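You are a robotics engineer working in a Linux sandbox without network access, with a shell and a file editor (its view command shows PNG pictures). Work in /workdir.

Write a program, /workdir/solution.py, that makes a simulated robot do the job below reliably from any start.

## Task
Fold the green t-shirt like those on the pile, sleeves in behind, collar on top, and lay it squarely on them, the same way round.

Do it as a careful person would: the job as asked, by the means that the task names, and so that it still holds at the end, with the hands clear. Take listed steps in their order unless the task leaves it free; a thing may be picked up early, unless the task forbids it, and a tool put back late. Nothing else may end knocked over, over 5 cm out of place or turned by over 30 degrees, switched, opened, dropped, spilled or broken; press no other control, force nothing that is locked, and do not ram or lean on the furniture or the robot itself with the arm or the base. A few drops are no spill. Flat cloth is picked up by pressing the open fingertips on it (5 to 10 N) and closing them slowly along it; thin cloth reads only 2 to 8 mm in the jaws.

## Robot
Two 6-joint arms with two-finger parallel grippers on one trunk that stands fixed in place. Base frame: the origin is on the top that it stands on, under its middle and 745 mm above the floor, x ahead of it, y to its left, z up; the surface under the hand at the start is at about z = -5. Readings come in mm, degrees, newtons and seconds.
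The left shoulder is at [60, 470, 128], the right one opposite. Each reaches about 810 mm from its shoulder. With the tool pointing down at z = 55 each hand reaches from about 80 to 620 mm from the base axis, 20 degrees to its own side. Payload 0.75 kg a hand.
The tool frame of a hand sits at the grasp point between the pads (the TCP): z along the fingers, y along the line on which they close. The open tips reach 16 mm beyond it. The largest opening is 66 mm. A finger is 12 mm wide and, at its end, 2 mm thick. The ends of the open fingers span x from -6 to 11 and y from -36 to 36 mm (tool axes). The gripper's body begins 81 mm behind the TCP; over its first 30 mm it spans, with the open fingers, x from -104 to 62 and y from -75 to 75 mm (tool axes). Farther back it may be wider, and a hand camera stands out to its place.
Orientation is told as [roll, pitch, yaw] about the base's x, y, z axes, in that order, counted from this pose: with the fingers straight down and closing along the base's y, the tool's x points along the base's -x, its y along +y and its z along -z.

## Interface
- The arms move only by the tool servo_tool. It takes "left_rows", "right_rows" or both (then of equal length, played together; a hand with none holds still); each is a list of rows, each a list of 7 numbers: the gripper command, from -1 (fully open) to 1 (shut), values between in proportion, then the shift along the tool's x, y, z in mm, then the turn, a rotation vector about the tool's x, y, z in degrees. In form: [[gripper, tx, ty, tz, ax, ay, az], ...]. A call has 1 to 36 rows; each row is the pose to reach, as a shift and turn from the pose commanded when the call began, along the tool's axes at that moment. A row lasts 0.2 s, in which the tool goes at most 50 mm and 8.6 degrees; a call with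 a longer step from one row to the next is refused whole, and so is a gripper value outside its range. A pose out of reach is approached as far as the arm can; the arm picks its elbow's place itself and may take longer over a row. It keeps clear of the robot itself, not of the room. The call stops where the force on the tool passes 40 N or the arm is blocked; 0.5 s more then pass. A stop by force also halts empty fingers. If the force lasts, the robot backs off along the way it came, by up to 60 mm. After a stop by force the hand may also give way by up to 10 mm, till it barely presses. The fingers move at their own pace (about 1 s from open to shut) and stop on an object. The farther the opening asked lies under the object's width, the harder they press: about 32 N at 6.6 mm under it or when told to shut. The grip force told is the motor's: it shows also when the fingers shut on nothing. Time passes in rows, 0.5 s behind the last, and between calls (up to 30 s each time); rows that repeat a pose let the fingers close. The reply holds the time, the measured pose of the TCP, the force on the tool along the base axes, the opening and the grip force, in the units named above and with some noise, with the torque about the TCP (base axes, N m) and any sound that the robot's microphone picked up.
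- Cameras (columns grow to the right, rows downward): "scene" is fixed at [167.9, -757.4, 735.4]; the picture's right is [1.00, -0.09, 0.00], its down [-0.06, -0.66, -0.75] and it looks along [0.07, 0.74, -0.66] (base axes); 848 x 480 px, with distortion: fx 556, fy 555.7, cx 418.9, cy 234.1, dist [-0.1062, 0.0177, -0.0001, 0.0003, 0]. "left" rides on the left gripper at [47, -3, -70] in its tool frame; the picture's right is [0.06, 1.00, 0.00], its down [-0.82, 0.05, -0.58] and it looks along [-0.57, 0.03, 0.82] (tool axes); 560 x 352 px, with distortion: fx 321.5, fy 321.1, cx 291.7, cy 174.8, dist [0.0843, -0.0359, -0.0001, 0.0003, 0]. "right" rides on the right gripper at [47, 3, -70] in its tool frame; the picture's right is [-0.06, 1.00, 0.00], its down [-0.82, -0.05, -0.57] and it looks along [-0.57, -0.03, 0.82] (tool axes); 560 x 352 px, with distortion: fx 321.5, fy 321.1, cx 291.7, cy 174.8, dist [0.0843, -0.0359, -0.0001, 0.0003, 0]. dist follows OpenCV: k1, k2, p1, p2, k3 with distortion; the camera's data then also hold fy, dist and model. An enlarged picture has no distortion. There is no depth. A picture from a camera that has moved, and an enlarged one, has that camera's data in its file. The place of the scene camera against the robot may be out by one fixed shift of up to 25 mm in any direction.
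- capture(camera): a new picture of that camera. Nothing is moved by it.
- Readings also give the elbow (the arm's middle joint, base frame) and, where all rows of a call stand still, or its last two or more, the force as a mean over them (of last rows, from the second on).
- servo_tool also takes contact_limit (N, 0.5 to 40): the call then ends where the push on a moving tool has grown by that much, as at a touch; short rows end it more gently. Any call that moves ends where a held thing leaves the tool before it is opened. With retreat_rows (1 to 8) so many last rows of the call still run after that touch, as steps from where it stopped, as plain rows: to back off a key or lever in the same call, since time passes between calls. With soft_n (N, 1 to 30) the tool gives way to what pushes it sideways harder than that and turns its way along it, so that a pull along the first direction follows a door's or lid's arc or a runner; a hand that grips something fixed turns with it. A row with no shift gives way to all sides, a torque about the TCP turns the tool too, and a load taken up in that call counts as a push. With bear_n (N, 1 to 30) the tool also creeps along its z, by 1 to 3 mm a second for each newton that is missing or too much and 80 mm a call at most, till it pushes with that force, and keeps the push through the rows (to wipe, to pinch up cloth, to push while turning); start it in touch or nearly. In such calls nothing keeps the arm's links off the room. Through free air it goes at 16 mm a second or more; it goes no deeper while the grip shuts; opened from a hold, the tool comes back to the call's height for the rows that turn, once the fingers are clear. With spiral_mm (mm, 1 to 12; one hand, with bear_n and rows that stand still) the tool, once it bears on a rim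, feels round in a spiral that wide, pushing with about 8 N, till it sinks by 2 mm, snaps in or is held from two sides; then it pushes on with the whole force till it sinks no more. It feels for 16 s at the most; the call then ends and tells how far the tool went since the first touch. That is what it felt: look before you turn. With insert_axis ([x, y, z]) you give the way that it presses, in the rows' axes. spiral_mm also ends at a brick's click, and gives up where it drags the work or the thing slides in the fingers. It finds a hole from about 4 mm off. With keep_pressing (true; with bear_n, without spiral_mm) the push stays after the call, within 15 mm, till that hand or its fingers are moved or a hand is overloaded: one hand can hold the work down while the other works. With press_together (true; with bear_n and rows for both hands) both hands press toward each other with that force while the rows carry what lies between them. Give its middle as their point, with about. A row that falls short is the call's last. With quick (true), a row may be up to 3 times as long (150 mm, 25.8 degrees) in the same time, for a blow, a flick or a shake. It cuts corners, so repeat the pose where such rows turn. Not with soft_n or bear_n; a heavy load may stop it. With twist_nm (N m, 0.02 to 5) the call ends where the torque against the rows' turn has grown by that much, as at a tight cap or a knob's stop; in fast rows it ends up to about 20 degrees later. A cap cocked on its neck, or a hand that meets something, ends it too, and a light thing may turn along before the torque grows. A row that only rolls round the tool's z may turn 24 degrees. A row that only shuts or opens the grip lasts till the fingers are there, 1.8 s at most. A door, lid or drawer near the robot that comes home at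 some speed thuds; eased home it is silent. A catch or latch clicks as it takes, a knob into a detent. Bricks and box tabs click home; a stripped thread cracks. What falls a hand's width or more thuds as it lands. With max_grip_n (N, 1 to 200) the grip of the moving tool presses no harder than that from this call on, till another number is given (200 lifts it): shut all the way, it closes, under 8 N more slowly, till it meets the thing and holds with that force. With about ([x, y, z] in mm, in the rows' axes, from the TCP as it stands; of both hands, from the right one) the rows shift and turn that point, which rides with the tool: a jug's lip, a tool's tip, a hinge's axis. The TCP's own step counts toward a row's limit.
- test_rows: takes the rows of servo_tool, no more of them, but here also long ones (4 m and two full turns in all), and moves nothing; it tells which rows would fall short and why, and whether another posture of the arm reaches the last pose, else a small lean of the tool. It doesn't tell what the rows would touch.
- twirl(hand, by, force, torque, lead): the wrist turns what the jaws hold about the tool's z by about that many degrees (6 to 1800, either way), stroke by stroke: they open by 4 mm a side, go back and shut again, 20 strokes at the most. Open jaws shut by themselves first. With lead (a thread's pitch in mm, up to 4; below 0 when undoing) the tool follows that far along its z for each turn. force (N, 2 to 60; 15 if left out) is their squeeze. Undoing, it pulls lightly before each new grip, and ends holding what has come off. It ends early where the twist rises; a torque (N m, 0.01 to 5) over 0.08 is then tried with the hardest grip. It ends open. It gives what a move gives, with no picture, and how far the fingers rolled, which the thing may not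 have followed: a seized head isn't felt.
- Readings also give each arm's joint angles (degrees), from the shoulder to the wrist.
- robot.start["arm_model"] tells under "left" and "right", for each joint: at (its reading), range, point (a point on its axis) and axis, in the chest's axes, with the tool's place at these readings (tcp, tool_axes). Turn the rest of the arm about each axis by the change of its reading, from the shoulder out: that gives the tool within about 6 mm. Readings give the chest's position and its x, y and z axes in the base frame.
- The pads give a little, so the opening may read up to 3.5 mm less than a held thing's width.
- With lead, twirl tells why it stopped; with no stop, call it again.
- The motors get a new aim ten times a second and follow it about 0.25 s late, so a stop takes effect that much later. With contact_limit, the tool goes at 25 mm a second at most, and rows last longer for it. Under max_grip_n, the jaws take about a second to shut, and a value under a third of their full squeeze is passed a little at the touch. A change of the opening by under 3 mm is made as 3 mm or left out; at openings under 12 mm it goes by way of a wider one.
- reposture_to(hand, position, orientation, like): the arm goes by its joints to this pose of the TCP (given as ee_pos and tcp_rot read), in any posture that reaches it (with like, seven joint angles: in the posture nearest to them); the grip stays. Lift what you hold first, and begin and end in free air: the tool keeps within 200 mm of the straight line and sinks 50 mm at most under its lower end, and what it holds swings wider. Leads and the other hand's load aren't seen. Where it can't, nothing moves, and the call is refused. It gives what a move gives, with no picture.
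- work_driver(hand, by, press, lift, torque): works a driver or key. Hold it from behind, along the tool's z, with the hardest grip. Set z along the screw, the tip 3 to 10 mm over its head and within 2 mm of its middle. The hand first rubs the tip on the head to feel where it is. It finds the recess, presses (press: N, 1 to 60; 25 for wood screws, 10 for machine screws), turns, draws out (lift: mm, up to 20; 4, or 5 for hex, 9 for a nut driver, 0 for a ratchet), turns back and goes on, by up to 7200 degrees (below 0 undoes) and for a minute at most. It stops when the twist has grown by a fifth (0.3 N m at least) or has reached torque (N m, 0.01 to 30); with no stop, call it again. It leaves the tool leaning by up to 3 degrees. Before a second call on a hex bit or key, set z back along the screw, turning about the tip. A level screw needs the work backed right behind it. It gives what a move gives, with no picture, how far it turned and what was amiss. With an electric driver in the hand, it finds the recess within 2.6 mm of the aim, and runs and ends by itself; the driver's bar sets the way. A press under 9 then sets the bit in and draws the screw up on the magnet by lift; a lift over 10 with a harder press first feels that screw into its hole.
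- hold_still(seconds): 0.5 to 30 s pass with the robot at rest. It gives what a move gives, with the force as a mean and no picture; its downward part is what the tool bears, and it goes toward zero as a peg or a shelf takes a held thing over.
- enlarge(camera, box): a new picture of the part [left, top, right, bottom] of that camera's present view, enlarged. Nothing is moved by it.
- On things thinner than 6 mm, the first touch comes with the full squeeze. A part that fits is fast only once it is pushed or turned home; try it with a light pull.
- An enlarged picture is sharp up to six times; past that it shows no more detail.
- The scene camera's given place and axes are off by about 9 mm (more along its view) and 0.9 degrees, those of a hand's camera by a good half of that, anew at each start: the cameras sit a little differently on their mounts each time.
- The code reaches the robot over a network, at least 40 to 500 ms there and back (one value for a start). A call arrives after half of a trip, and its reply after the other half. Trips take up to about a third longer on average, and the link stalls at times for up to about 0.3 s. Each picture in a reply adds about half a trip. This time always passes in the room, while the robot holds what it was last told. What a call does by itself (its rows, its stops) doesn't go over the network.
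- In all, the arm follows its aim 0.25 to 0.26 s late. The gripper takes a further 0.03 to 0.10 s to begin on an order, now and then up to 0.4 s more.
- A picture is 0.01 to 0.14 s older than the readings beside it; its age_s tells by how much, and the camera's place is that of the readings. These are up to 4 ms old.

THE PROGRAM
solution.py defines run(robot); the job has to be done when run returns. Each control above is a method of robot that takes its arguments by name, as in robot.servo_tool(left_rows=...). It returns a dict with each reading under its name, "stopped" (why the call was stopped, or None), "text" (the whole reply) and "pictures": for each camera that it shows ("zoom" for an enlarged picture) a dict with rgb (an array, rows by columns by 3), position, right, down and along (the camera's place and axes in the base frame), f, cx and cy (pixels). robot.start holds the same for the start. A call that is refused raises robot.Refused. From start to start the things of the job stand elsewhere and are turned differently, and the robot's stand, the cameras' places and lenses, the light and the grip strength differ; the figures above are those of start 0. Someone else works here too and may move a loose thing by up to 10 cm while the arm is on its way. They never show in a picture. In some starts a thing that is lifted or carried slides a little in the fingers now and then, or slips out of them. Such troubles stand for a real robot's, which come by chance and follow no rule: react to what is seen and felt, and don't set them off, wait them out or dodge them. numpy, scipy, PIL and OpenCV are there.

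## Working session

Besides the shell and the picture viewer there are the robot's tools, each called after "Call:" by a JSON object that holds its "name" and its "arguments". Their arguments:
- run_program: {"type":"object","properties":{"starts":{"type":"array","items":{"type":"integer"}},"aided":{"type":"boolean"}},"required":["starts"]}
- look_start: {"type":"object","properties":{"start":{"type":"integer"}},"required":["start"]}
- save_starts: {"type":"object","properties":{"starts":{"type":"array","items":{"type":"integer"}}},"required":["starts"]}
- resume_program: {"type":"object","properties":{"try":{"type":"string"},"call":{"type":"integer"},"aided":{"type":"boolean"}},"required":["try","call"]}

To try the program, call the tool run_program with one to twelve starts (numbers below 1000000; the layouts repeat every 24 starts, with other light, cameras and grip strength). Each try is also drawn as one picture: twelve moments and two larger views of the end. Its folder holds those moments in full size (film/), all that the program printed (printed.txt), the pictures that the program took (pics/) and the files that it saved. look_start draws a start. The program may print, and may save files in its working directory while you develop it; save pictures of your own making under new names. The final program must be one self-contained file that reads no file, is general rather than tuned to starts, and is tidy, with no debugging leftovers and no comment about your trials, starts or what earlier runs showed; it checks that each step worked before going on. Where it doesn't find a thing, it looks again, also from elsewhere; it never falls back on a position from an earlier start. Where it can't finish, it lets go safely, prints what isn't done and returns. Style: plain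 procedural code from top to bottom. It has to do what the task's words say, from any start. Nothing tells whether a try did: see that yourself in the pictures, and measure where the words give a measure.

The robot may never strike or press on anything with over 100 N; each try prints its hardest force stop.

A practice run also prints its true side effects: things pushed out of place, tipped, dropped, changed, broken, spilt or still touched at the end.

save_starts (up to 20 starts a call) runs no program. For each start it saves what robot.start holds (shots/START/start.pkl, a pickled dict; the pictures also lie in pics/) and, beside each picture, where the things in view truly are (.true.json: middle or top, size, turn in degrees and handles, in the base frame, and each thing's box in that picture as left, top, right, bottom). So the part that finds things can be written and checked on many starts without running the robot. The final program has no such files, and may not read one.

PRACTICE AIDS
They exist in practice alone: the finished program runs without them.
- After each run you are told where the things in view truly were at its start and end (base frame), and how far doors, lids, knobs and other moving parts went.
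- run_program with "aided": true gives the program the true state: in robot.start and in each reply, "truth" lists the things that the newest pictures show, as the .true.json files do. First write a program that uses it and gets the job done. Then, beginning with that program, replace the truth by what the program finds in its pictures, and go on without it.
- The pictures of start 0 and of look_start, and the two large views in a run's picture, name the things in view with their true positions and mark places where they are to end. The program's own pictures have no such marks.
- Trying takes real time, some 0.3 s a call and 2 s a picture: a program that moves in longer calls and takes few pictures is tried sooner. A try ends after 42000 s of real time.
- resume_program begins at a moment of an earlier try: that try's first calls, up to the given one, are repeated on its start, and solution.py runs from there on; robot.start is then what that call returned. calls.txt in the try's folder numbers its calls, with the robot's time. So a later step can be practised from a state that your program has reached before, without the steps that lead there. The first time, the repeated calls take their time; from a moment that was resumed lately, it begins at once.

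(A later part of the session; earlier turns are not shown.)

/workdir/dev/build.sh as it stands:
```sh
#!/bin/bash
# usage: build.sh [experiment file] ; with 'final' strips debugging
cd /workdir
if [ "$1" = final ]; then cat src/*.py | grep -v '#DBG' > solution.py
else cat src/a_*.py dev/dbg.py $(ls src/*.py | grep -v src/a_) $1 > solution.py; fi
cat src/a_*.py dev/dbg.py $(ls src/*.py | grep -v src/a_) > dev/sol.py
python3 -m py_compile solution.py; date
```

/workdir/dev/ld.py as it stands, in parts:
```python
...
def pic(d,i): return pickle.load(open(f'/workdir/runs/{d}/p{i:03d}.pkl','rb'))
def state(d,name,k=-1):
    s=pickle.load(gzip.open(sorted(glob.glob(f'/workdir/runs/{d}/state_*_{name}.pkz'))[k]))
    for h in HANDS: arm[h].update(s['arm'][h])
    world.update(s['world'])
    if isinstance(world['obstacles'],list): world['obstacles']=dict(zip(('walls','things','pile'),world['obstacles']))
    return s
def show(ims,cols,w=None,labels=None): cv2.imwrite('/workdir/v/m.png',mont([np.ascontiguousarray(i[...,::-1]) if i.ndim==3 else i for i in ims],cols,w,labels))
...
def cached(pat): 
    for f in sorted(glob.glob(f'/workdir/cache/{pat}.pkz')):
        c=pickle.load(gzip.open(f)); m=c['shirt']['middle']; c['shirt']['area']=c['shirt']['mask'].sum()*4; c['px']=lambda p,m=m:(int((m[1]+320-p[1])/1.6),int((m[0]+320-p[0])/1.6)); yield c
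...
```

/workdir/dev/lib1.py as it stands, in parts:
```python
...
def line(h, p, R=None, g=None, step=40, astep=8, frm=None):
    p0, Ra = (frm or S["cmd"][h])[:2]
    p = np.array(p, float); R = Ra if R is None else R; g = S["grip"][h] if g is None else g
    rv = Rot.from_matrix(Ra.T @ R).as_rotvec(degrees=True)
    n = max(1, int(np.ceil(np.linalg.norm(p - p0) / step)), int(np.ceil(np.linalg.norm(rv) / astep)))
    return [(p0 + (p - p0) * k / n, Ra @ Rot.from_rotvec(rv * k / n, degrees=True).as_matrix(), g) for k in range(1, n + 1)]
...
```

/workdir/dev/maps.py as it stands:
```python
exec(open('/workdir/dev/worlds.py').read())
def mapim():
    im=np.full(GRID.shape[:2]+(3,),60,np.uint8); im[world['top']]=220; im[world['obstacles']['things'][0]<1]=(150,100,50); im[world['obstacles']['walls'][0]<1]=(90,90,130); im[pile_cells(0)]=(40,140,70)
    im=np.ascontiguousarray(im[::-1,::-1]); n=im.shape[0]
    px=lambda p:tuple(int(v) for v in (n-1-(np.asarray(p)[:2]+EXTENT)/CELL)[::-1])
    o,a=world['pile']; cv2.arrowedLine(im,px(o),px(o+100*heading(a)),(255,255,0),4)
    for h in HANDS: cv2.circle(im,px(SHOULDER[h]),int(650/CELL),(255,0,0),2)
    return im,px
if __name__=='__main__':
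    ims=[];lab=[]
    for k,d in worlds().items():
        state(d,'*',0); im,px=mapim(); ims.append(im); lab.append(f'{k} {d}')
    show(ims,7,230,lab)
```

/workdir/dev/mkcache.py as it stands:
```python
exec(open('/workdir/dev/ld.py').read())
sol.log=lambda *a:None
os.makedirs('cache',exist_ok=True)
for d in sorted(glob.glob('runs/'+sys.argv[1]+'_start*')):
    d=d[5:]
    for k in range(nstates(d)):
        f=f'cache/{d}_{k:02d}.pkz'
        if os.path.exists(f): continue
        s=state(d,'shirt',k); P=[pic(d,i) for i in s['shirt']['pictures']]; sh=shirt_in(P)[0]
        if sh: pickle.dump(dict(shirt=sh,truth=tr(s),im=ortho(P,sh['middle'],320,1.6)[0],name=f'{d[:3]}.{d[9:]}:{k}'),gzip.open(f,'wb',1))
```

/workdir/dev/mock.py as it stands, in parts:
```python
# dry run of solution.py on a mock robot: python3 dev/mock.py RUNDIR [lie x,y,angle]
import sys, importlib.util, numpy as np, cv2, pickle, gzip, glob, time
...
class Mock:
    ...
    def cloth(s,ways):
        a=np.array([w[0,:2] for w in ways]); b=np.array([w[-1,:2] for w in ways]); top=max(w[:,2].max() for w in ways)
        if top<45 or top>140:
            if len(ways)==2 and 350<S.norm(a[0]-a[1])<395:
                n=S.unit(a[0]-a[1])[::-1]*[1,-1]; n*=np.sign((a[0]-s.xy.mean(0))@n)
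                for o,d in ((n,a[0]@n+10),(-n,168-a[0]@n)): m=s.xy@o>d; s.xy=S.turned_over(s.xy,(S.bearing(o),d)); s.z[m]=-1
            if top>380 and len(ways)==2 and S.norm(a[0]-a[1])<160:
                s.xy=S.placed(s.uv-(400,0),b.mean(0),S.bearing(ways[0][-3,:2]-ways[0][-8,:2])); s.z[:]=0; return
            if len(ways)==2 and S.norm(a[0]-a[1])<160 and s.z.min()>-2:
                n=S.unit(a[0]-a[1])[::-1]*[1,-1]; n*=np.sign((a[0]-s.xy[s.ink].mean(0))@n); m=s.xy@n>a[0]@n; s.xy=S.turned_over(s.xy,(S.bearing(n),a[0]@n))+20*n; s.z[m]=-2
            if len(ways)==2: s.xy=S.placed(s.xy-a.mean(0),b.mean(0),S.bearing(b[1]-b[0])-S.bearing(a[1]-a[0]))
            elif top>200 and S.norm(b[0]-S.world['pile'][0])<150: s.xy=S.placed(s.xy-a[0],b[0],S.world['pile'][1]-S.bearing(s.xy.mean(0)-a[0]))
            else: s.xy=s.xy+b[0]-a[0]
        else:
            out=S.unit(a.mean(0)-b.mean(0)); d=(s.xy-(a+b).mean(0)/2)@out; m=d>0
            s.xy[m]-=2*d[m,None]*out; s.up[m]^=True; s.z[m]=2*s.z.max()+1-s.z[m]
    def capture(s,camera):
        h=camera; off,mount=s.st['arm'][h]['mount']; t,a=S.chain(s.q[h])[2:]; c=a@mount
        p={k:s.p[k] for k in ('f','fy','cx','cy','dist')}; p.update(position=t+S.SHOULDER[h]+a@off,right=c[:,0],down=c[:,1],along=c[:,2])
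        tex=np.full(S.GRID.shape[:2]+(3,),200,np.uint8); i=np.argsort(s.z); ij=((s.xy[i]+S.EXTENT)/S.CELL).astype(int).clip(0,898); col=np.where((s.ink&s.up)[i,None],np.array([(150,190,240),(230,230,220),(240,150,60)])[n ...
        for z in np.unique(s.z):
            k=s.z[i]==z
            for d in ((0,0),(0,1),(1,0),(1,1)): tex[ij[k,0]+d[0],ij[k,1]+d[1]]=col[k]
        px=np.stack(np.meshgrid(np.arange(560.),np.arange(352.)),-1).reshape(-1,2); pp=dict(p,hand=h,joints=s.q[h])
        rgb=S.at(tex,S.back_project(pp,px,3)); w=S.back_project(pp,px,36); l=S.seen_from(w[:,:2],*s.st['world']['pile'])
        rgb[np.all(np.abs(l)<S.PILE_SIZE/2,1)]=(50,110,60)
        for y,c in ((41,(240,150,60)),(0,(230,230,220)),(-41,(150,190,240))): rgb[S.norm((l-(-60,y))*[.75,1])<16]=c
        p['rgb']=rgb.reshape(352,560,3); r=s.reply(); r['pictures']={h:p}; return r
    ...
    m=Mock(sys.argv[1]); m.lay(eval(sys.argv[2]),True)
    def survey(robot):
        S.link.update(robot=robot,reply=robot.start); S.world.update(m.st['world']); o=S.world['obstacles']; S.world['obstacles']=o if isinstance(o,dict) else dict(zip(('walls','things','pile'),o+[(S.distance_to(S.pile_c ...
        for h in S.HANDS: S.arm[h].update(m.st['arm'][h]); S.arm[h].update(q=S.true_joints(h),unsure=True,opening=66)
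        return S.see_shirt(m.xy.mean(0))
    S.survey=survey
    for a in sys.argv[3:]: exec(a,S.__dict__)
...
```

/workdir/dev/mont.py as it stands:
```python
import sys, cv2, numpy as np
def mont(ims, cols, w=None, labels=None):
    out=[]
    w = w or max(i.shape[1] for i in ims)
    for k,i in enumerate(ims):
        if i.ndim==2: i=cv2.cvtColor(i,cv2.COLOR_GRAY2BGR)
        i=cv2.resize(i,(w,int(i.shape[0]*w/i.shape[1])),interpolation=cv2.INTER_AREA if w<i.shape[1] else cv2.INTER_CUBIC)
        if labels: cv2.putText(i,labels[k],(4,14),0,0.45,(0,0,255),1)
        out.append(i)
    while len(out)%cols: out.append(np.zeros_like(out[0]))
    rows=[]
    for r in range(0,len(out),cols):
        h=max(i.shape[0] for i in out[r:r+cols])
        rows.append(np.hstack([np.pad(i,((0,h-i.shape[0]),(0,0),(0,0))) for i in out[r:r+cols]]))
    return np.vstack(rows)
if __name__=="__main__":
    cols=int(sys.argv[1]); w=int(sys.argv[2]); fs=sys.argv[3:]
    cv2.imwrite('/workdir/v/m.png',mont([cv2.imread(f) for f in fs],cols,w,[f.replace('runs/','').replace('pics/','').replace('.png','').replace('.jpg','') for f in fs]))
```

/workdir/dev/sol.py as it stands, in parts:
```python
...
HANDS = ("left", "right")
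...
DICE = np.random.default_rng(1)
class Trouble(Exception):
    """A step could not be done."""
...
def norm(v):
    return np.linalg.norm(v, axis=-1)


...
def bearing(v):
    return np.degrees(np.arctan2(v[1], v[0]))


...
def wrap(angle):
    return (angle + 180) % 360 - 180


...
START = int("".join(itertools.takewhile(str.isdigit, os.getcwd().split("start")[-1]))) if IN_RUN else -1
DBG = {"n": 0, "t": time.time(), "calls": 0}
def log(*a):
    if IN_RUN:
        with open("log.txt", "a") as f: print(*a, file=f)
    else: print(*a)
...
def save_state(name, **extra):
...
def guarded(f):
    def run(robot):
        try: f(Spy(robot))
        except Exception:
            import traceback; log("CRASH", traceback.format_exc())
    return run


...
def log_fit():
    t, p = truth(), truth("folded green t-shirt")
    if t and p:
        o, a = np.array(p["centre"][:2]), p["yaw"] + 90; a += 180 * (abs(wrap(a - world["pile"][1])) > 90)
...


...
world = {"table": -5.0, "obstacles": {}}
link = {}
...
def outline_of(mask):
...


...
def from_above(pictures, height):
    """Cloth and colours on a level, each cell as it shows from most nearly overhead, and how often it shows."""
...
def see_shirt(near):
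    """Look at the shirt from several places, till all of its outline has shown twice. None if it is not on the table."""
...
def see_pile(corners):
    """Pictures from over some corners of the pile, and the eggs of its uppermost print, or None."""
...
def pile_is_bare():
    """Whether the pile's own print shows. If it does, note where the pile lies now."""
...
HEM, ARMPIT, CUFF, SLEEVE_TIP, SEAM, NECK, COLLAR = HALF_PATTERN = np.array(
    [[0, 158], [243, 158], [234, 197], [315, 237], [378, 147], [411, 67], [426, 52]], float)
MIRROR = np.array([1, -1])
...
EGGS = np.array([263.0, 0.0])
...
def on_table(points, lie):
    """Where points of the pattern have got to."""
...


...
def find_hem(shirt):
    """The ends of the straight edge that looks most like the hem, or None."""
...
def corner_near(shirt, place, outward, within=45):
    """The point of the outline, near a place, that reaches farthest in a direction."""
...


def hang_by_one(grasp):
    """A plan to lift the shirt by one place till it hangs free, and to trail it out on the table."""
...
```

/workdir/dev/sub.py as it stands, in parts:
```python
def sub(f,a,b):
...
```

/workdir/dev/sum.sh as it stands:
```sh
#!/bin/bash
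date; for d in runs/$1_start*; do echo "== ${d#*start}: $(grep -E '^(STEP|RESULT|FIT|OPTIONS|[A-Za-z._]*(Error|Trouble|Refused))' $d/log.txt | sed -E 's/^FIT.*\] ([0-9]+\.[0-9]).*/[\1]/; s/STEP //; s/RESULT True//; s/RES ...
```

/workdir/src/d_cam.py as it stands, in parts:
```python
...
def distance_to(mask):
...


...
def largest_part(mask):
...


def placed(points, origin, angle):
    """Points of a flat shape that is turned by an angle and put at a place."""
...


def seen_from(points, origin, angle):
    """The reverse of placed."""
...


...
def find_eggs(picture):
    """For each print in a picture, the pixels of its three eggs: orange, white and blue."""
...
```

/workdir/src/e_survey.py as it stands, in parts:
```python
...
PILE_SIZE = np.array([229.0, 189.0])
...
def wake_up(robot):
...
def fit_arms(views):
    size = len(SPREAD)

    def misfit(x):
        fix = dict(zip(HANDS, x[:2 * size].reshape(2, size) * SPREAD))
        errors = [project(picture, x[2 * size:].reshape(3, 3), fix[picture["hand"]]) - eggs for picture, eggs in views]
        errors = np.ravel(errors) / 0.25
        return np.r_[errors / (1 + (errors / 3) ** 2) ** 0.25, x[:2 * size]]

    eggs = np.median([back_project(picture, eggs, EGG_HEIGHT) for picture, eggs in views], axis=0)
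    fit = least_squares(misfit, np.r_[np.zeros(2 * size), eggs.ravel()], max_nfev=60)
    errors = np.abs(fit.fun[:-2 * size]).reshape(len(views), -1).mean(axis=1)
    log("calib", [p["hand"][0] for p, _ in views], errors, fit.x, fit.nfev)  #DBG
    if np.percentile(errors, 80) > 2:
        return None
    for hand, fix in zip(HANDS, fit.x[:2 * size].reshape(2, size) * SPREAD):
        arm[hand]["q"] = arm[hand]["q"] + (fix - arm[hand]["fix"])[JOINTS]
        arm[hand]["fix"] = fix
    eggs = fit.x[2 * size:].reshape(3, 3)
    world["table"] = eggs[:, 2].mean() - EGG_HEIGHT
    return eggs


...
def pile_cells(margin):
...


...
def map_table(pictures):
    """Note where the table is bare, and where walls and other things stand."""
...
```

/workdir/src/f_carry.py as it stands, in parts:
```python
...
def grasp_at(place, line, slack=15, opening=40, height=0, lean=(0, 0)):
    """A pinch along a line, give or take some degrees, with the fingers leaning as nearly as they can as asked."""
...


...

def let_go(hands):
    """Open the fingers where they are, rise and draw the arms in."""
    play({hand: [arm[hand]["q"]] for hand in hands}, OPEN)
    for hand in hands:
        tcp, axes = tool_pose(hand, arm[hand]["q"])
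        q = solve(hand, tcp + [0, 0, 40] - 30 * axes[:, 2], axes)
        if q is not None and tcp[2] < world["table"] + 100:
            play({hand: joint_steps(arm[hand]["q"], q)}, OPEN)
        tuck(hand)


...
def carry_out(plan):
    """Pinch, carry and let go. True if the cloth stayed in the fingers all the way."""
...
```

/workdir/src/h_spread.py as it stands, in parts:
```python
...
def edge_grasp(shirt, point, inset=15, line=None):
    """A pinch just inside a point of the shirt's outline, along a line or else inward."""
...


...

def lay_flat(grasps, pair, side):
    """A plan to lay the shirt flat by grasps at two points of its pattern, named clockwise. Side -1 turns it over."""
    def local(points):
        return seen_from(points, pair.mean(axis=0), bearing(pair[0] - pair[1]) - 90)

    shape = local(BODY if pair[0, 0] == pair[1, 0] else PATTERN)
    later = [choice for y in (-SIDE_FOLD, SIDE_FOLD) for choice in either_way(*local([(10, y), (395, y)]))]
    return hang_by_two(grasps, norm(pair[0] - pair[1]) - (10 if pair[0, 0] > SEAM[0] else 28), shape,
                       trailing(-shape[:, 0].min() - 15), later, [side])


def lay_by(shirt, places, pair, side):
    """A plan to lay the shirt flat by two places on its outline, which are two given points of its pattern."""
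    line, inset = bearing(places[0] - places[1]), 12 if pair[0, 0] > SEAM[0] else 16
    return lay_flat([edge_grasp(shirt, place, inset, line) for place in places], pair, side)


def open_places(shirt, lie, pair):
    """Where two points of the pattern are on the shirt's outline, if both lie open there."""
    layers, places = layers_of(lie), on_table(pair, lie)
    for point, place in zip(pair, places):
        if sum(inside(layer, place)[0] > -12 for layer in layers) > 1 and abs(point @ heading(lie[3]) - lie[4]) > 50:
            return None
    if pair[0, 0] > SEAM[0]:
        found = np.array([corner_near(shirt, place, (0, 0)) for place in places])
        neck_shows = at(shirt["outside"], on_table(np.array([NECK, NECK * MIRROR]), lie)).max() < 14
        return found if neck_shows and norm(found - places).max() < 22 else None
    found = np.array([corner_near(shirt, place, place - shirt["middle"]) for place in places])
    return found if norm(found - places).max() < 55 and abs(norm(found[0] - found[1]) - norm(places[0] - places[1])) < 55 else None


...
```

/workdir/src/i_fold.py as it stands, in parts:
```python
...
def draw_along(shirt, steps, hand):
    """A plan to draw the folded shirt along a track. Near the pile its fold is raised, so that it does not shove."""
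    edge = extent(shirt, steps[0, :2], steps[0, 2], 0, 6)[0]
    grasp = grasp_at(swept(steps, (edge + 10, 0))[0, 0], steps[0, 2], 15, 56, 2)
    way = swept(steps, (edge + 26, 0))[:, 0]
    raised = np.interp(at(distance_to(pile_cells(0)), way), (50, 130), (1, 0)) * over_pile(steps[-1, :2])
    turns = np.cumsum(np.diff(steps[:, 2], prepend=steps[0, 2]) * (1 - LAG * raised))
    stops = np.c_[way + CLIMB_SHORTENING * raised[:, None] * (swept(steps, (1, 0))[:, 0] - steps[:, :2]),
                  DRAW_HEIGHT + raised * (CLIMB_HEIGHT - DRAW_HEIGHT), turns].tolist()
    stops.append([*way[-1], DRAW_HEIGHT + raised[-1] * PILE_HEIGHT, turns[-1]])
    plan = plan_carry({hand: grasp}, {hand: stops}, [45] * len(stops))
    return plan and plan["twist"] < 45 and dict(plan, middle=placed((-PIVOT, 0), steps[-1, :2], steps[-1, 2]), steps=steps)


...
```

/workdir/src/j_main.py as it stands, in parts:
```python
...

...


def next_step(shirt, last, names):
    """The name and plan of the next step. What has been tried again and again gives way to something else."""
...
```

View /workdir/v/m.png

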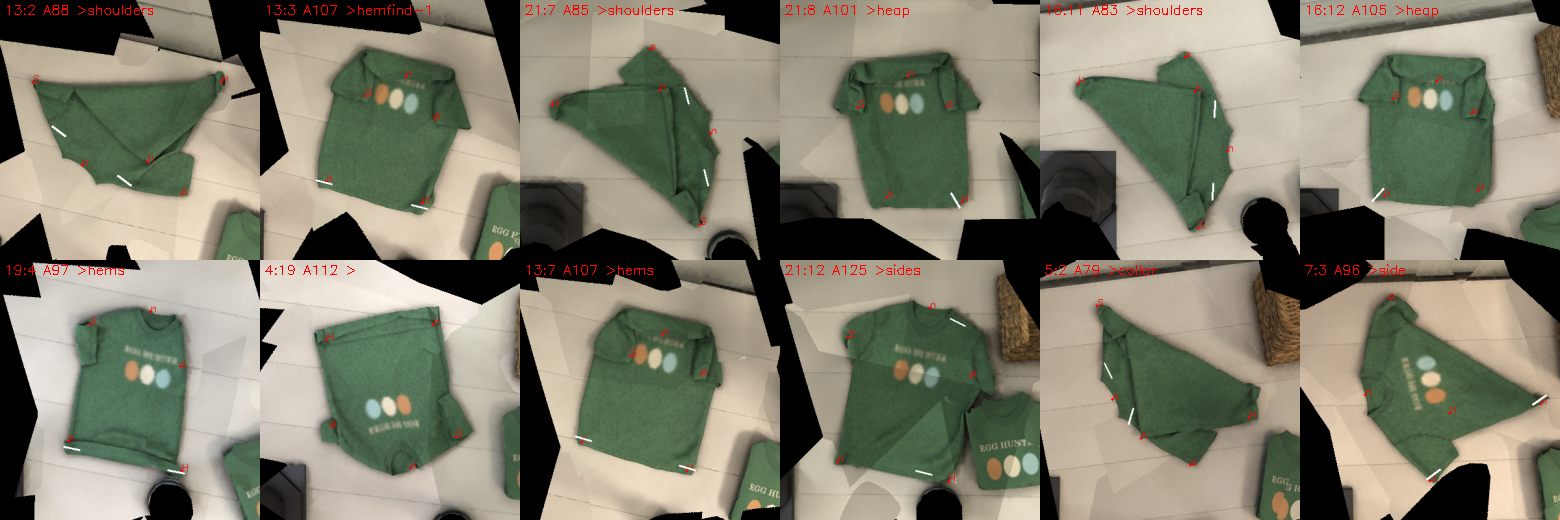

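```bash
cd /workdir && cat > /tmp/ed.py <<'EOF'
exec(open('/workdir/dev/sub.py').read())
sub('src/h_spread.py','''< 55 and abs(norm(found[0] - found[1]) - norm(places[0] - places[1])) < 55 else''','''< 65 and abs(norm(found[0] - found[1]) - norm(places[0] - places[1])) < 75 else''')
sub('src/h_spread.py','def lay_flat(grasps, pair, side):','def lay_flat(grasps, pair, side, spare):')
sub('src/h_spread.py','norm(pair[0] - pair[1]) - (10 if pair[0, 0] > SEAM[0] else 28), shape,\n                       trailing','norm(pair[0] - pair[1]) - spare, shape, trailing')
sub('src/h_spread.py','''    return lay_flat([edge_grasp(shirt, place, inset, line) for place in places], pair, side)''','''    spare = 10 if pair[0, 0] > SEAM[0] else np.clip(norm(pair[0] - pair[1]) - norm(places[0] - places[1]), 28, 45)
    return lay_flat([edge_grasp(shirt, place, inset, line) for place in places], pair, side, spare)''')
EOF
python3 /tmp/ed.py; bash dev/build.sh; python3 dev/t_next.py 018 21:8,16:12,13:3 v | cut -c1-200; ls runs/010_start15/*.pkz runs/010_start18/*.pkz runs/010_start3/*.pkz runs/010_start12/*.pkz runs/009_start20/*.pkz; cat > dev/rev.py <<'EOF'
__name__='x'; exec(open('/workdir/dev/maps.py').read())
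ims=[];lab=[]
for k in (3,12,15,18):
    d=f'010_start{k}'; s=state(d,'*',0); print(list(s))
    P=[pic(d,i) for i in range(1,15)]; world['obstacles']={'pile':(distance_to(pile_cells(0)),48)}; m=map_table(P); print(world['pile'])
    pickle.dump(dict(arm=arm,world=world),gzip.open(f'cache/world{k}.pkw','wb',1))
    im,px=mapim(); im[m[::-1,::-1]]=(0,90,0)
    for v in range(-600,601,200): cv2.line(im,px((v,-900)),px((v,900)),(130,130,130),1); cv2.line(im,px((-900,v)),px((900,v)),(130,130,130),1)
    ims.append(im[180:760,150:780]); lab.append(str(k))
show(ims,4,390,lab)
EOF
python3 dev/rev.py
```

```text
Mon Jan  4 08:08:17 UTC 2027
21:8 right side 9s (70, -26) right side 1 [  0.   13.8 -26.5  70. ]
16:12 hem 8s (70, 13) hem 1 [ 0.  46.  12.8 70. ]
13:3 hem 9s (70, 60) hem 1 [ 0.  49.9 60.  70. ]
runs/009_start20/state_227_survey.pkz
runs/010_start12/state_085_survey.pkz
runs/010_start15/state_090_survey.pkz
runs/010_start18/state_089_survey.pkz
runs/010_start3/state_090_survey.pkz
['arm', 'world', 'calls', 'time', 'truth', 'around', 'cal', 'heap', 'eggs']Traceback (most recent call last):
  File "/workdir/dev/rev.py", line 5, in <module>
    P=[pic(d,i) for i in range(1,15)]; world['obstacles']={'pile':(distance_to(pile_cells(0)),48)}; m=map_table(P); print(world['pile'])
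                                                                               ~~~~~~~~~~^^^
  File "/workdir/dev/sol.py", line 627, in pile_cells
    return over_pile(GRID, margin)
  File "/workdir/dev/sol.py", line 623, in over_pile
    return np.all(np.abs(seen_from(points, *world["pile"])) < PILE_SIZE / 2 + margin, axis=-1)
                                            ~~~~~^^^^^^^^
KeyError: 'pile'
```

View /workdir/v/m.png

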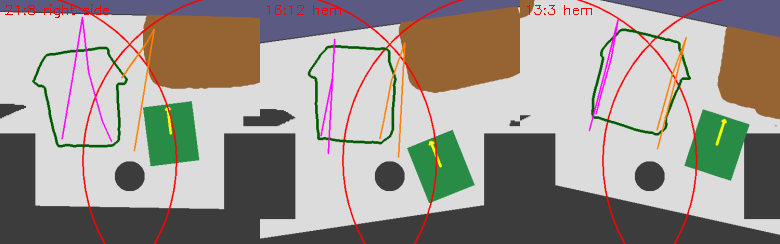

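```bash
cd /workdir && sed -i "s/world\['obstacles'\]={'pile':(distance_to(pile_cells(0)),48)}/set_pile(s['eggs'])/; s/for i in range(1,15)/for i in s['around']/; s/; print(list(s))//" dev/rev.py && python3 dev/rev.py; python3 - <<'EOF'
exec(open('/workdir/dev/ld.py').read())
c=next(cached('018_start21_08')); state('018_start21','shirt',8); sh=c['shirt']; lie=np.r_[placed(-EGGS,*sh['eggs']),sh['eggs'][1]]
P=on_table(np.array([HEM*MIRROR,HEM]),lie); print(P,[corner_near(sh,p,p-sh['middle']) for p in P],find_hem(sh),DBG['doubt'])
EOF
```

```text
edges [(np.float64(288.0), array([1. , 0.3])), (np.float64(460.0), array([-1. , -0.3]))] 748.0
(array([ 41.5, 217.5]), np.float64(203.53694378329865))
edges [(np.float64(264.0), array([1. , 0.2])), (np.float64(480.0), array([-1. , -0.2]))] 744.0
(array([-55.9, 210.3]), np.float64(219.97481610435722))
edges [(np.float64(268.0), array([1. , 0.2])), (np.float64(480.0), array([-1. , -0.2]))] 748.0
(array([ 51.3, 196.5]), np.float64(201.72685706451688))
edges [(np.float64(292.0), array([1. , 0.2])), (np.float64(448.0), array([-1. , -0.2]))] 740.0
(array([-38.8, 151.7]), np.float64(190.87829753591956))
[[107.   46.1]
 [107.2 362.1]] [array([120.,  62.]), array([126., 280.])] None 58.49438658803082
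```

View /workdir/v/m.png

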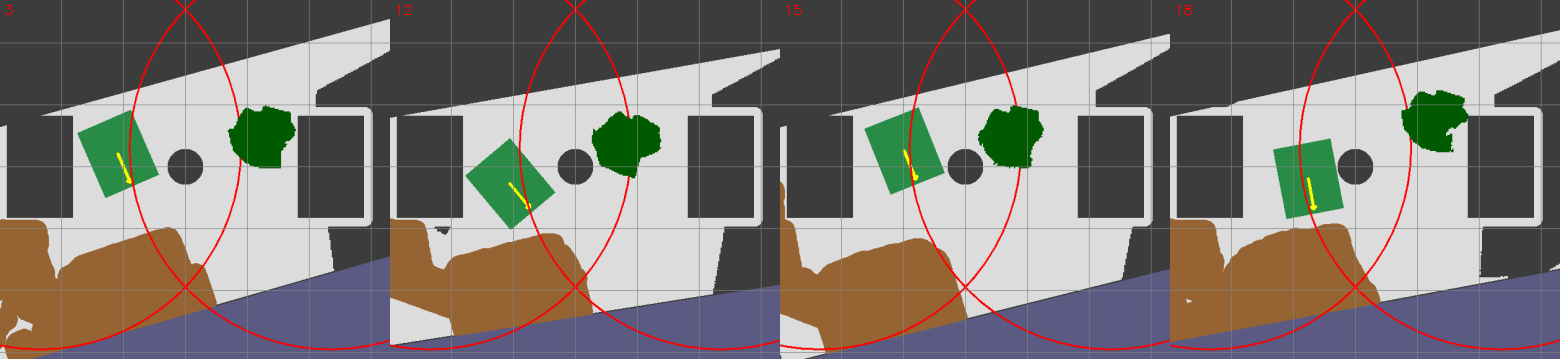

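```bash
cd /workdir && cat >> src/i_fold.py <<'EOF'
def misfit_on_pile(shirt):
    """By how much the edges of the shirt, which lay like that on the table, are off those of the pile at most."""
    pictures, eggs = see_pile([(1, 1), (-1, 1), (-0.6, 0), (-1, -1), (1, -1)])
    save_state("shirt", shirt=dict(pictures=pictures, middle=world["pile"][0])); log_fit()  #DBG
    if eggs is None:
        return np.inf
    outline = placed(seen_from(shirt["outline"], *shirt["eggs"]), eggs[1, :2], bearing(eggs[2] - eggs[0]) + 90)
    both = outline_of(largest_part(from_above(pictures, 50)[0] & pile_cells(150)))
    reaches = [np.r_[points.max(axis=0), -points.min(axis=0)] - np.tile(PILE_SIZE / 2, 2)
               for points in (seen_from(outline, *world["pile"]), seen_from(both, *world["pile"]))]
    log("CHECK", *reaches, eggs[:, 2] - world["table"], round(wrap(bearing(eggs[2] - eggs[0]) + 90 - world["pile"][1])))  #DBG
    return np.abs(reaches).max()


def off_the_pile():
    """A plan to lift the shirt off the pile again."""
    return hang_by_one(grasp_at(placed(DICE.uniform((20, -40), (70, 40)), *world["pile"]), world["pile"][1] + 180, 90))


EOF
cat >> src/j_main.py <<'EOF'
def fold_and_pile():
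    near, last, names = survey(), {}, []
    while len(names) < 70:
        bare, shirt = pile_is_bare(), see_shirt(near)
        if bare and not shirt:
            raise Trouble("the shirt is not to be seen on the table")
        name, plan = next_step(shirt, last, names) if shirt else ("shake", off_the_pile())
        if not plan:
            raise Trouble("the shirt lies on the pile, but not squarely, and cannot be taken off")
        names.append(name)
        if hook(name, plan): return  #DBG
        if carry_out(plan):
            near, last = plan["middle"], plan
            if name == "onto the pile" and misfit_on_pile(shirt) < GOOD:
                return
    raise Trouble("the shirt has not come to lie neatly folded on the pile")


def run(robot):
    wake_up(robot)
    try:
        fold_and_pile()
        print("The shirt is folded and lies on the pile.")
    except (Trouble, robot.Refused) as trouble:
        log("Trouble", trouble)  #DBG
        print(f"Not done: {trouble}.")
        let_go(HANDS)
EOF
python3 - <<'EOF'
exec(open('/workdir/dev/sub.py').read())
sub('src/f_carry.py','''        let_go(hands)
    return done''','''        let_go(hands)
    log("RESULT", done)  #DBG
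    return done''')
sub('dev/mock.py','''    def survey(robot):
        S.link.update(robot=robot,reply=robot.start);''','''    def survey(robot=m):
        S.link.update(robot=robot,reply=robot.start);''')
sub('dev/mock.py','return S.see_shirt(m.xy.mean(0))','return m.xy.mean(0)')
sub('dev/mock.py','S.survey=survey','S.survey=survey; S.wake_up=lambda r:0')
sub('dev/mock.py',"elif top>200 and S.norm(b[0]-S.world['pile'][0])<150","elif 100<top<200 and S.norm(b[0]-S.world['pile'][0])<150")
sub('dev/mock.py',"            else: s.xy=s.xy+b[0]-a[0]","            elif top<45: s.xy=S.placed(s.xy-a[0],b[0],S.DBG['plan']['steps'][-1,2]-S.DBG['plan']['steps'][0,2])\n            else: s.xy=s.xy+b[0]-a[0]")
sub('dev/mock.py',"top>140","top>100")
sub('dev/mock.py',"l-(-60,y)","l-(-63,y)")
EOF
cat > dev/e11.py <<'EOF'
T0=time.time(); GOOD=-1; LAG=0.13*(START//2%2); LIMIT=105
def hook(name,plan):
    t=(time.time()-T0)/60; DBG["plan"]=plan
    if t>LIMIT+25 or t>LIMIT and name not in ("sides in","in half","onto the pile","toward the pile") or t>LIMIT-35 and DBG.get("name")=="onto the pile" and name=="shake": return True
    DBG["name"]=name; log("STEP",name.replace(" the pile","").replace(" ","")+(str(len(plan["grasps"])) if name=="stretch" else ""),True); log("twist",plan["twist"],"score",plan.get("score"),"min",round(t),"LAG",LAG)
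run=guarded(run)
EOF
bash dev/build.sh dev/e11.py; timeout 280 python3 dev/mock.py 018_start2 130,90,0 2>&1 | grep -vE '^  #' | cut -c1-200 | head -50
```

```text
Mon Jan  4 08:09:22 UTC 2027
PILE (np.float64(34.999999999999986), array([-0.2,  0. ]))
CHORD 1 -263.868140478489 146.13367831523212 [-157.4  156.7]
CHORD -1 -264.0183595347588 145.98751923345606 [-157.4  156.7]
STEP sidesin True
twist 20.000000000000004 score 80.0 min 0 LAG 0.13
PLAN l [146.   17.    3.5  90.1  -0.   -0. ] -> [174.8 178.5  16.   20.1   0.    0. ] r [524.   17.4   9.2  90.1  40.    0. ] -> [ 305.2 -178.5   16.    20.1   13.7  -37.6]
RESULT True
PILE (np.float64(34.999999999999986), array([ 0., -0.]))
MEASURE -264 165 offset [ 3.6 -3.5] [181. 182. 180. 182. 181. 182. 181. 180. 181. 181. 182. 183.]
GAPS [(np.float64(29.999999999999996), np.float64(35.68762643909376)), (np.float64(55.0), np.float64(42.30910088161248))]
STEP inhalf True
twist 29.999999999999996 score None min 0 LAG 0.13
PLAN l [246.4  12.1   9.5 -70.2  28.2  10.1] -> [209.2 115.7  20.  -70.2  28.2  10.1] r [371.7  57.1   5.4 109.8  18.8   6.8] -> [334.5 160.6  20.  109.8  12.1  25.6]
RESULT True
PILE (np.float64(34.999999999999986), array([-0.,  0.]))
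MEASURE -70 160 offset [ 0.9 -4.4] [182. 183. 183. 184. 185. 186. 188. 188. 188. 190. 192. 192.]
TRACK 449 [319.8   6.2 -70.1] swing on pile 69.99999999999999
STEP onto True
twist 20.0 score None min 0 LAG 0.13
PLAN r [267.8 150.2   7.  109.9  37.6  13.6] -> [   5.6 -233.8   58.   183.1   -2.1   39.9]
RESULT True
CHECK [-17.2  -0.9  18.9   4.9] [13.3 -0.8 -0.8  3.7] [35. 35. 35.] 0
PILE (np.float64(34.999999999999986), array([-0., -0.]))
Trouble the shirt is not to be seen on the table
Not done: the shirt is not to be seen on the table.
real 11.237001657485962 sim 177.9
```

```bash
cd /workdir && python3 - <<'EOF'
exec(open('/workdir/dev/sub.py').read())
sub('src/i_fold.py','''    return plan and plan["twist"] < 45 and dict(plan, middle=''','''    upright = plan and norm(np.array(plan["poses"][hand])[:, 4:]).max() < 25
    return upright and dict(plan, middle=''')
EOF
bash dev/build.sh dev/e11.py; timeout 280 python3 dev/mock.py 018_start2 130,90,0 2>&1 | grep -E '^(STEP|RES|Tr|CRASH)' | tr '\n' ' '; python3 - <<'EOF'
exec(open('/workdir/dev/ld.py').read())
import re
for k in (0,6,13,21):
    d=f'018_start{k}'; s=state(d,'shirt',0); P=[pic(d,i) for i in range(1,s['shirt']['pictures'][0])]
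    print(k,''.join(str(len(find_eggs(p))) for p in P), re.search(r'^calib .*?\] (\[.*?\])',open(f'runs/{d}/log.txt').read(),re.M)[1][:60])
EOF
```

```text
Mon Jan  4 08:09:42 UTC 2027
STEP sidesin True RESULT True STEP inhalf True RESULT True STEP toward True RESULT True STEP onto True RESULT True Trouble the shirt is not to be seen on the table 0 000100000010001111111111111101111011 [0.3 0.2 0.4 0.4 0.2 0.8 0.8 0.5 0.4 0.3 0.2 2.5 1.  0.9 0.8
6 0000000000011011111111111111111111 [0.4 0.2 0.3 0.2 0.2 0.4 0.2 0.3 0.3 0.2 0.2 0.2 0.4 0.3 0.2
13 0001010000110011111111111111111111 [0.2 0.3 0.4 0.3 0.3 0.4 0.2 0.3 0.6 0.2 0.8 1.5 0.4 1.2 0.3
21 0001000000110011111111111111111111 [0.6 0.3 0.3 0.4 0.3 0.5 0.4 0.5 0.6 0.3 1.2 0.5 1.  1.8 1.3
```

```bash
cd /workdir && sed -i 's/if np.percentile(errors, 80) > 2:/if np.median(errors) > 2.5:/' src/e_survey.py && bash dev/build.sh dev/e11.py
```

```text
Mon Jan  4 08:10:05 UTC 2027
```

Call:
{"name": "run_program", "arguments": {"starts": [32,34,35,38,41,44,46,47,24,25,30,40], "aided": true}}

```text
start 32: the program ran to its end; ended at 1344 s after 671 calls; force stops 0; side effects: none; picture: runs/033_start32/film.png
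truly, at the start (base frame, mm): green t-shirt middle [125.0, 142.0, 17.0], its own corners (two of the hem, then the upper outer ends) [[71.0, 128.0, -2.0], [130.0, 147.0, -3.0], [145.0, 75.0, -4.0], [103.0, 263.0, -3.0]], the middle of its top edge [176.0, 168.0, -3.0], 22% lying open; washing basket middle [557.0, -241.0, 60.0], turned -75.0 degrees; folded green t-shirt middle [101.0, -200.0, 26.0], turned -72.0 degrees; folded green t-shirt middle [103.0, -203.0, 5.0], turned -75.0 degrees
truly, at the end (base frame, mm): green t-shirt middle [323.0, 75.0, 1.0], its own corners (two of the hem, then the upper outer ends) [[143.0, 258.0, -3.0], [83.0, -18.0, 5.0], [440.0, -84.0, 9.0], [460.0, 203.0, -3.0]], the middle of its top edge [516.0, 33.0, -3.0], 86% lying open; folded green t-shirt middle [101.0, -200.0, 26.0], turned -72.0 degrees; folded green t-shirt middle [103.0, -203.0, 5.0], turned -75.0 degrees
The shirt is folded and lies on the pile.

start 34: the program ran to its end; ended at 1145 s after 523 calls; force stops 0; side effects: none; picture: runs/033_start34/film.png
truly, at the start (base frame, mm): green t-shirt middle [155.0, 143.0, 17.0], its own corners (two of the hem, then the upper outer ends) [[101.0, 130.0, -2.0], [160.0, 148.0, -3.0], [175.0, 76.0, -4.0], [135.0, 265.0, -3.0]], the middle of its top edge [207.0, 168.0, -3.0], 22% lying open; washing basket middle [541.0, -240.0, 60.0], turned -74.0 degrees
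truly, at the end (base frame, mm): green t-shirt middle [93.0, -179.0, 49.0], its own corners (two of the hem, then the upper outer ends) [[173.0, -107.0, 46.0], [189.0, -242.0, 50.0], [139.0, -134.0, 55.0], [117.0, -160.0, 44.0]], the middle of its top edge [198.0, -157.0, 35.0], 27% lying open
The shirt is folded and lies on the pile.

start 35: the program ran to its end; ended at 1322 s after 539 calls; force stops 0; side effects: none; picture: runs/033_start35/film.png
truly, at the start (base frame, mm): green t-shirt middle [114.0, 163.0, 20.0], its own corners (two of the hem, then the upper outer ends) [[82.0, 118.0, 1.0], [115.0, 170.0, 0.0], [173.0, 125.0, -1.0], [19.0, 241.0, -1.0]], the middle of its top edge [137.0, 216.0, 0.0], 21% lying open; washing basket middle [536.0, -245.0, 63.0], turned -80.0 degrees; folded green t-shirt middle [135.0, -205.0, 29.0], turned -84.0 degrees; folded green t-shirt middle [135.0, -214.0, 8.0], turned -87.0 degrees
truly, at the end (base frame, mm): green t-shirt middle [231.0, 125.0, 5.0], its own corners (two of the hem, then the upper outer ends) [[282.0, -83.0, -1.0], [486.0, 115.0, 0.0], [276.0, 223.0, 14.0], [146.0, 52.0, 14.0]], the middle of its top edge [137.0, 184.0, 14.0], 73% lying open; folded green t-shirt middle [135.0, -205.0, 29.0], turned -84.0 degrees; folded green t-shirt middle [135.0, -214.0, 8.0], turned -87.0 degrees
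The shirt is folded and lies on the pile.

start 38: the program did not end by itself; ended at 240 s after 126 calls; force stops 0; side effects: none; picture: runs/033_start38/film.png
truly, at the start (base frame, mm): green t-shirt middle [111.0, 173.0, 21.0], its own corners (two of the hem, then the upper outer ends) [[57.0, 162.0, 2.0], [116.0, 178.0, 1.0], [129.0, 106.0, 0.0], [95.0, 295.0, 1.0]], the middle of its top edge [164.0, 197.0, 1.0], 22% lying open; washing basket middle [541.0, -214.0, 64.0], turned -75.0 degrees; folded green t-shirt middle [215.0, -211.0, 31.0], turned -98.0 degrees; folded green t-shirt middle [211.0, -217.0, 9.0], turned -101.0 degrees
truly, at the end (base frame, mm): green t-shirt middle [229.0, 228.0, 9.0], its own corners (two of the hem, then the upper outer ends) [[227.0, 56.0, 11.0], [-5.0, 119.0, 10.0], [336.0, 90.0, 9.0], [358.0, 367.0, 0.0]], the middle of its top edge [352.0, 344.0, 10.0], 52% lying open; folded green t-shirt middle [215.0, -211.0, 31.0], turned -98.0 degrees; folded green t-shirt middle [211.0, -217.0, 9.0], turned -101.0 degrees; porch cactus middle [406.0, 799.0, 80.0], turned -79.0 degrees

start 41: the program ran to its end; ended at 1323 s after 603 calls; force stops 0; side effects: none; picture: runs/033_start41/film.png
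truly, at the start (base frame, mm): green t-shirt middle [101.0, 172.0, 18.0], its own corners (two of the hem, then the upper outer ends) [[56.0, 140.0, 0.0], [103.0, 179.0, -2.0], [145.0, 118.0, -2.0], [35.0, 277.0, -2.0]], the middle of its top edge [139.0, 216.0, -2.0], 22% lying open; washing basket middle [568.0, -300.0, 62.0], turned -81.0 degrees; folded green t-shirt middle [188.0, -169.0, 28.0], turned -97.0 degrees; folded green t-shirt middle [186.0, -179.0, 7.0], turned -100.0 degrees
truly, at the end (base frame, mm): green t-shirt middle [189.0, -165.0, 57.0], its own corners (two of the hem, then the upper outer ends) [[241.0, -82.0, 45.0], [286.0, -188.0, 43.0], [224.0, -106.0, 59.0], [229.0, -177.0, 46.0]], the middle of its top edge [299.0, -151.0, 45.0], 23% lying open
The shirt is folded and lies on the pile.

start 44: the program ran to its end; ended at 1255 s after 586 calls; force stops 0; side effects: none; picture: runs/033_start44/film.png
truly, at the start (base frame, mm): green t-shirt middle [28.0, 181.0, 20.0], its own corners (two of the hem, then the upper outer ends) [[-27.0, 179.0, 1.0], [34.0, 184.0, 0.0], [34.0, 111.0, -1.0], [34.0, 303.0, -1.0]], the middle of its top edge [84.0, 194.0, 0.0], 22% lying open; washing basket middle [340.0, -313.0, 63.0], turned -93.0 degrees; porch cactus middle [524.0, 692.0, 78.0], turned -97.0 degrees
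truly, at the end (base frame, mm): green t-shirt middle [206.0, 219.0, 5.0], its own corners (two of the hem, then the upper outer ends) [[380.0, 408.0, 2.0], [402.0, 152.0, 0.0], [78.0, 68.0, -1.0], [262.0, 94.0, 2.0]], the middle of its top edge [16.0, 190.0, 6.0], 57% lying open; folded green t-shirt middle [-46.0, -219.0, 29.0], turned -64.0 degrees; folded green t-shirt middle [-36.0, -226.0, 8.0], turned -70.0 degrees; washing basket middle [340.0, -313.0, 63.0], turned -93.0 degrees
The shirt is folded and lies on the pile.

start 46: the program ran to its end; ended at 1402 s after 682 calls; force stops 0; side effects: none; picture: runs/033_start46/film.png
truly, at the start (base frame, mm): green t-shirt middle [140.0, 107.0, 20.0], its own corners (two of the hem, then the upper outer ends) [[88.0, 89.0, 2.0], [145.0, 112.0, 0.0], [166.0, 42.0, 0.0], [108.0, 225.0, 0.0]], the middle of its top edge [189.0, 137.0, 0.0], 22% lying open
truly, at the end (base frame, mm): green t-shirt middle [77.0, -248.0, 57.0], its own corners (two of the hem, then the upper outer ends) [[159.0, -199.0, 42.0], [153.0, -279.0, 51.0], [130.0, -239.0, 52.0], [129.0, -306.0, 55.0]], the middle of its top edge [197.0, -237.0, 43.0], 25% lying open; folded green t-shirt middle [76.0, -252.0, 30.0], turned -95.0 degrees; folded green t-shirt middle [74.0, -263.0, 9.0], turned -98.0 degrees
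The shirt is folded and lies on the pile.

start 47: the program ran to its end; ended at 1354 s after 554 calls; force stops 0; side effects: none; picture: runs/033_start47/film.png
truly, at the start (base frame, mm): green t-shirt middle [-11.0, 150.0, 17.0], its own corners (two of the hem, then the upper outer ends) [[-66.0, 151.0, -2.0], [-5.0, 153.0, -3.0], [-9.0, 80.0, -4.0], [1.0, 272.0, -3.0]], the middle of its top edge [46.0, 161.0, -3.0], 22% lying open; washing basket middle [326.0, -312.0, 60.0], turned -91.0 degrees
truly, at the end (base frame, mm): green t-shirt middle [277.0, 239.0, 7.0], its own corners (two of the hem, then the upper outer ends) [[272.0, 208.0, -3.0], [171.0, 46.0, -3.0], [142.0, 153.0, 3.0], [475.0, 415.0, -4.0]], the middle of its top edge [259.0, 325.0, 1.0], 48% lying open; folded green t-shirt middle [-43.0, -234.0, 27.0], turned -65.0 degrees; folded green t-shirt middle [-42.0, -246.0, 5.0], turned -68.0 degrees; washing basket middle [326.0, -312.0, 60.0], turned -91.0 degrees; porch cactus middle [466.0, 700.0, 76.0], turned -95.0 degrees
The shirt is folded and lies on the pile.

start 24: the program ran to its end; ended at 448 s after 220 calls; force stops 0; side effects: none; picture: runs/033_start24/film.png
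truly, at the start (base frame, mm): green t-shirt middle [154.0, 87.0, 12.0], its own corners (two of the hem, then the upper outer ends) [[99.0, 80.0, -7.0], [160.0, 91.0, -8.0], [166.0, 18.0, -9.0], [148.0, 210.0, -8.0]], the middle of its top edge [208.0, 106.0, -8.0], 22% lying open; folded green t-shirt middle [165.0, -178.0, 21.0], turned -108.0 degrees; folded green t-shirt middle [160.0, -185.0, 0.0], turned -111.0 degrees; porch cactus middle [605.0, 631.0, 71.0], turned -92.0 degrees
truly, at the end (base frame, mm): green t-shirt middle [154.0, 87.0, 12.0], its own corners (two of the hem, then the upper outer ends) [[99.0, 80.0, -7.0], [160.0, 91.0, -8.0], [166.0, 18.0, -9.0], [148.0, 210.0, -8.0]], the middle of its top edge [208.0, 106.0, -8.0], 22% lying open; folded green t-shirt middle [165.0, -178.0, 21.0], turned -108.0 degrees; folded green t-shirt middle [160.0, -185.0, 0.0], turned -111.0 degrees
Not done: the shirt is not to be seen on the table.

start 25: the program ran to its end; ended at 1280 s after 508 calls; force stops 0; side effects: none; picture: runs/033_start25/film.png
truly, at the start (base frame, mm): green t-shirt middle [51.0, 201.0, 20.0], its own corners (two of the hem, then the upper outer ends) [[0.0, 181.0, 2.0], [56.0, 207.0, 0.0], [80.0, 138.0, 0.0], [14.0, 319.0, 0.0]], the middle of its top edge [99.0, 234.0, 0.0], 22% lying open; washing basket middle [350.0, -318.0, 64.0], turned -98.0 degrees
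truly, at the end (base frame, mm): green t-shirt middle [310.0, 181.0, 10.0], its own corners (two of the hem, then the upper outer ends) [[138.0, -4.0, 13.0], [375.0, -1.0, 0.0], [471.0, 276.0, 4.0], [334.0, 156.0, 0.0]], the middle of its top edge [346.0, 332.0, 2.0], 54% lying open; folded green t-shirt middle [45.0, -215.0, 30.0], turned -124.0 degrees; folded green t-shirt middle [39.0, -216.0, 9.0], turned -127.0 degrees; washing basket middle [350.0, -318.0, 64.0], turned -98.0 degrees
The shirt is folded and lies on the pile.

start 30: the program ran to its end; ended at 1008 s after 411 calls; force stops 0; side effects: none; picture: runs/033_start30/film.png
truly, at the start (base frame, mm): green t-shirt middle [81.0, 222.0, 12.0], its own corners (two of the hem, then the upper outer ends) [[26.0, 214.0, -6.0], [87.0, 227.0, -8.0], [96.0, 154.0, -8.0], [70.0, 345.0, -8.0]], the middle of its top edge [135.0, 243.0, -7.0], 22% lying open; washing basket middle [403.0, -370.0, 56.0], turned -96.0 degrees; porch cactus middle [646.0, 622.0, 71.0], turned -100.0 degrees
truly, at the end (base frame, mm): green t-shirt middle [12.0, -199.0, 46.0], its own corners (two of the hem, then the upper outer ends) [[123.0, -163.0, 37.0], [81.0, -260.0, 40.0], [62.0, -170.0, 51.0], [33.0, -244.0, 41.0]], the middle of its top edge [112.0, -247.0, 34.0], 26% lying open; washing basket middle [403.0, -370.0, 56.0], turned -96.0 degrees
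The shirt is folded and lies on the pile.

start 40: the program ran to its end; ended at 1222 s after 527 calls; force stops 0; side effects: none; picture: runs/033_start40/film.png
truly, at the start (base frame, mm): green t-shirt middle [49.0, 179.0, 16.0], its own corners (two of the hem, then the upper outer ends) [[-1.0, 155.0, -3.0], [53.0, 185.0, -4.0], [82.0, 117.0, -4.0], [3.0, 293.0, -4.0]], the middle of its top edge [94.0, 215.0, -4.0], 22% lying open; washing basket middle [481.0, -293.0, 60.0], turned -77.0 degrees
truly, at the end (base frame, mm): green t-shirt middle [309.0, 280.0, 8.0], its own corners (two of the hem, then the upper outer ends) [[182.0, 190.0, -3.0], [102.0, 176.0, -4.0], [382.0, 253.0, -4.0], [399.0, 337.0, -4.0]], the middle of its top edge [444.0, 414.0, 13.0], 42% lying open; folded green t-shirt middle [29.0, -207.0, 26.0], turned -72.0 degrees; folded green t-shirt middle [38.0, -201.0, 5.0], turned -71.0 degrees
The shirt is folded and lies on the pile.
```

```bash
cd /workdir && sed -i 's/(STEP|RESULT|FIT|OPTIONS|/(STEP|RESULT|FIT|/' dev/sum.sh && bash dev/sum.sh 033 | cut -c1-420; for s in 32 34 35 41 44 46 47 25 30 40; do grep -E '^(CHECK|TRUE c)' runs/033_start$s/log.txt | sed "s/^/$s /; s/\.0//g" | cut -c1-170; done; tail -3 runs/033_start38/log.txt | cut -c1-250; tail -3 runs/033_start38/printed.txt; ls runs/033_start38 | head -5; python3 dev/mkcache.py 033
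```

```text
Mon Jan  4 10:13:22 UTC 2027
== 24: Trouble the shirt is not to be seen on the table 
== 25: shake stretch2 shake stretch2 [6.5] shoulders [16.6] shake stretch2 shake stretch1 stretch2 [5.3] shake stretch2 [6.5] hem [10.4] shoulders sidesin inhalf shake stretch2 
== 30: shake FAIL shake stretch1 stretch1 stretch2 shake stretch2 [7.5] hem [6.5] hem [15.2] shoulders sidesin inhalf onto 
== 32: shake stretch2 shake stretch2 [4.7] shoulders [15.8] hem hem hem sidesin inhalf onto shake stretch1 stretch2 [14.9] shake stretch1 stretch1 stretch2 [9.7] shoulders [14.4] hem hem 
== 34: shake stretch1 stretch2 [4.7] shoulders [16.9] shake stretch2 [6.4] shoulders shoulders shoulders [15.6] [11.8] shake stretch2 edge hem hem sidesin inhalf onto 
== 35: shake stretch1 stretch2 [7.3] shoulders [15.5] shake stretch2 [5.3] shoulders [14.6] shake stretch2 shake stretch2 [5.6] leftside [12.9] shake stretch2 edge [9.3] shoulders [15.0] shake stretch2 [5.9] shoulders [14.7] 
== 38: shake stretch2 
== 40: shake stretch1 stretch2 [4.0] shoulders shake stretch1 stretch2 [3.3] shoulders [15.8] edge sidesin shake stretch1 stretch2 edge [11.2] edge [10.5] edge [22.6] shake stretch1 stretch1 
== 41: shake stretch2 edge [14.0] edge shoulders sidesin inhalf toward onto shake stretch1 stretch2 shake stretch2 [5.7] hem [3.7] hem shoulders sidesin inhalf onto 
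== 44: shake stretch1 stretch2 [6.2] shoulders [14.9] shake stretch2 [4.2] shoulders sidesin shake stretch1 stretch2 edge [17.8] shake stretch2 [5.6] shoulders [16.2] shake stretch1 stretch2 [6.8] shoulders [17.9] shake stretch2 [7.1] 
== 46: shake FAIL shake stretch1 stretch2 [4.1] hem [3.9] hem shoulders sidesin inhalf toward onto shake stretch1 stretch2 [8.4] shoulders [14.4] shake stretch2 [6.2] leftside [11.0] shoulders sidesin inhalf toward onto 
== 47: shake stretch1 stretch1 stretch1 shake stretch1 stretch2 shake stretch1 stretch1 stretch2 shake stretch2 [5.0] shake stretch1 stretch1 stretch1 shake stretch2 shake stretch1 
32 TRUE corners [[105, -86], [86, 110], [-91, 74], [-90, -81]] neck [109. -20.] top 45 pile [101, -200, 26] -72
34 TRUE corners [[123, -69], [98, 110], [-101, 71], [-65, -81]] neck [118.  36.] top 39 pile [81, -195, 26] -89
41 TRUE corners [[80, 121], [-93, 32], [-74, -87], [91, -82]] neck [107.  51.] top 58 pile [188, -169, 28] -97
41 TRUE corners [[61, 110], [-92, 33], [-88, -85], [125, -47]] neck [107.  30.] top 52 pile [189, -168, 28] -97
46 TRUE corners [[115, 66], [-80, 37], [-103, -86], [121, -78]] neck [124. -12.] top 47 pile [76, -252, 30] -95
46 TRUE corners [[121, -66], [101, 101], [-93, 58], [-96, -75]] neck [119.  25.] top 53 pile [76, -252, 30] -95
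30 TRUE corners [[89, 89], [-99, 70], [-99, -94], [114, -68]] neck [106.   6.] top 41 pile [18, -197, 22] -121
  #124 pinch t=232.7 r [220.   45.3  15.1] err [3.6 2.9 4.7] F [1.1, 3.5, 10.7] w 3.5 g 25.3 real 41
  #125 play t=238.0 l [309.3 402.3  26.6] err [-0.2  2.2 -1.9] F [1.4, -0.7, 4.1] w 2.9 g 24.5 real 135
  #125 play t=238.0 r [ 13.8 119.1  25.8] err [ 4.4 -2.9  0.1] F [0.3, -11.2, -0.2] w 3.5 g 25.4 real 135
calls.txt
film
film.png
joints.txt
log.txt
```

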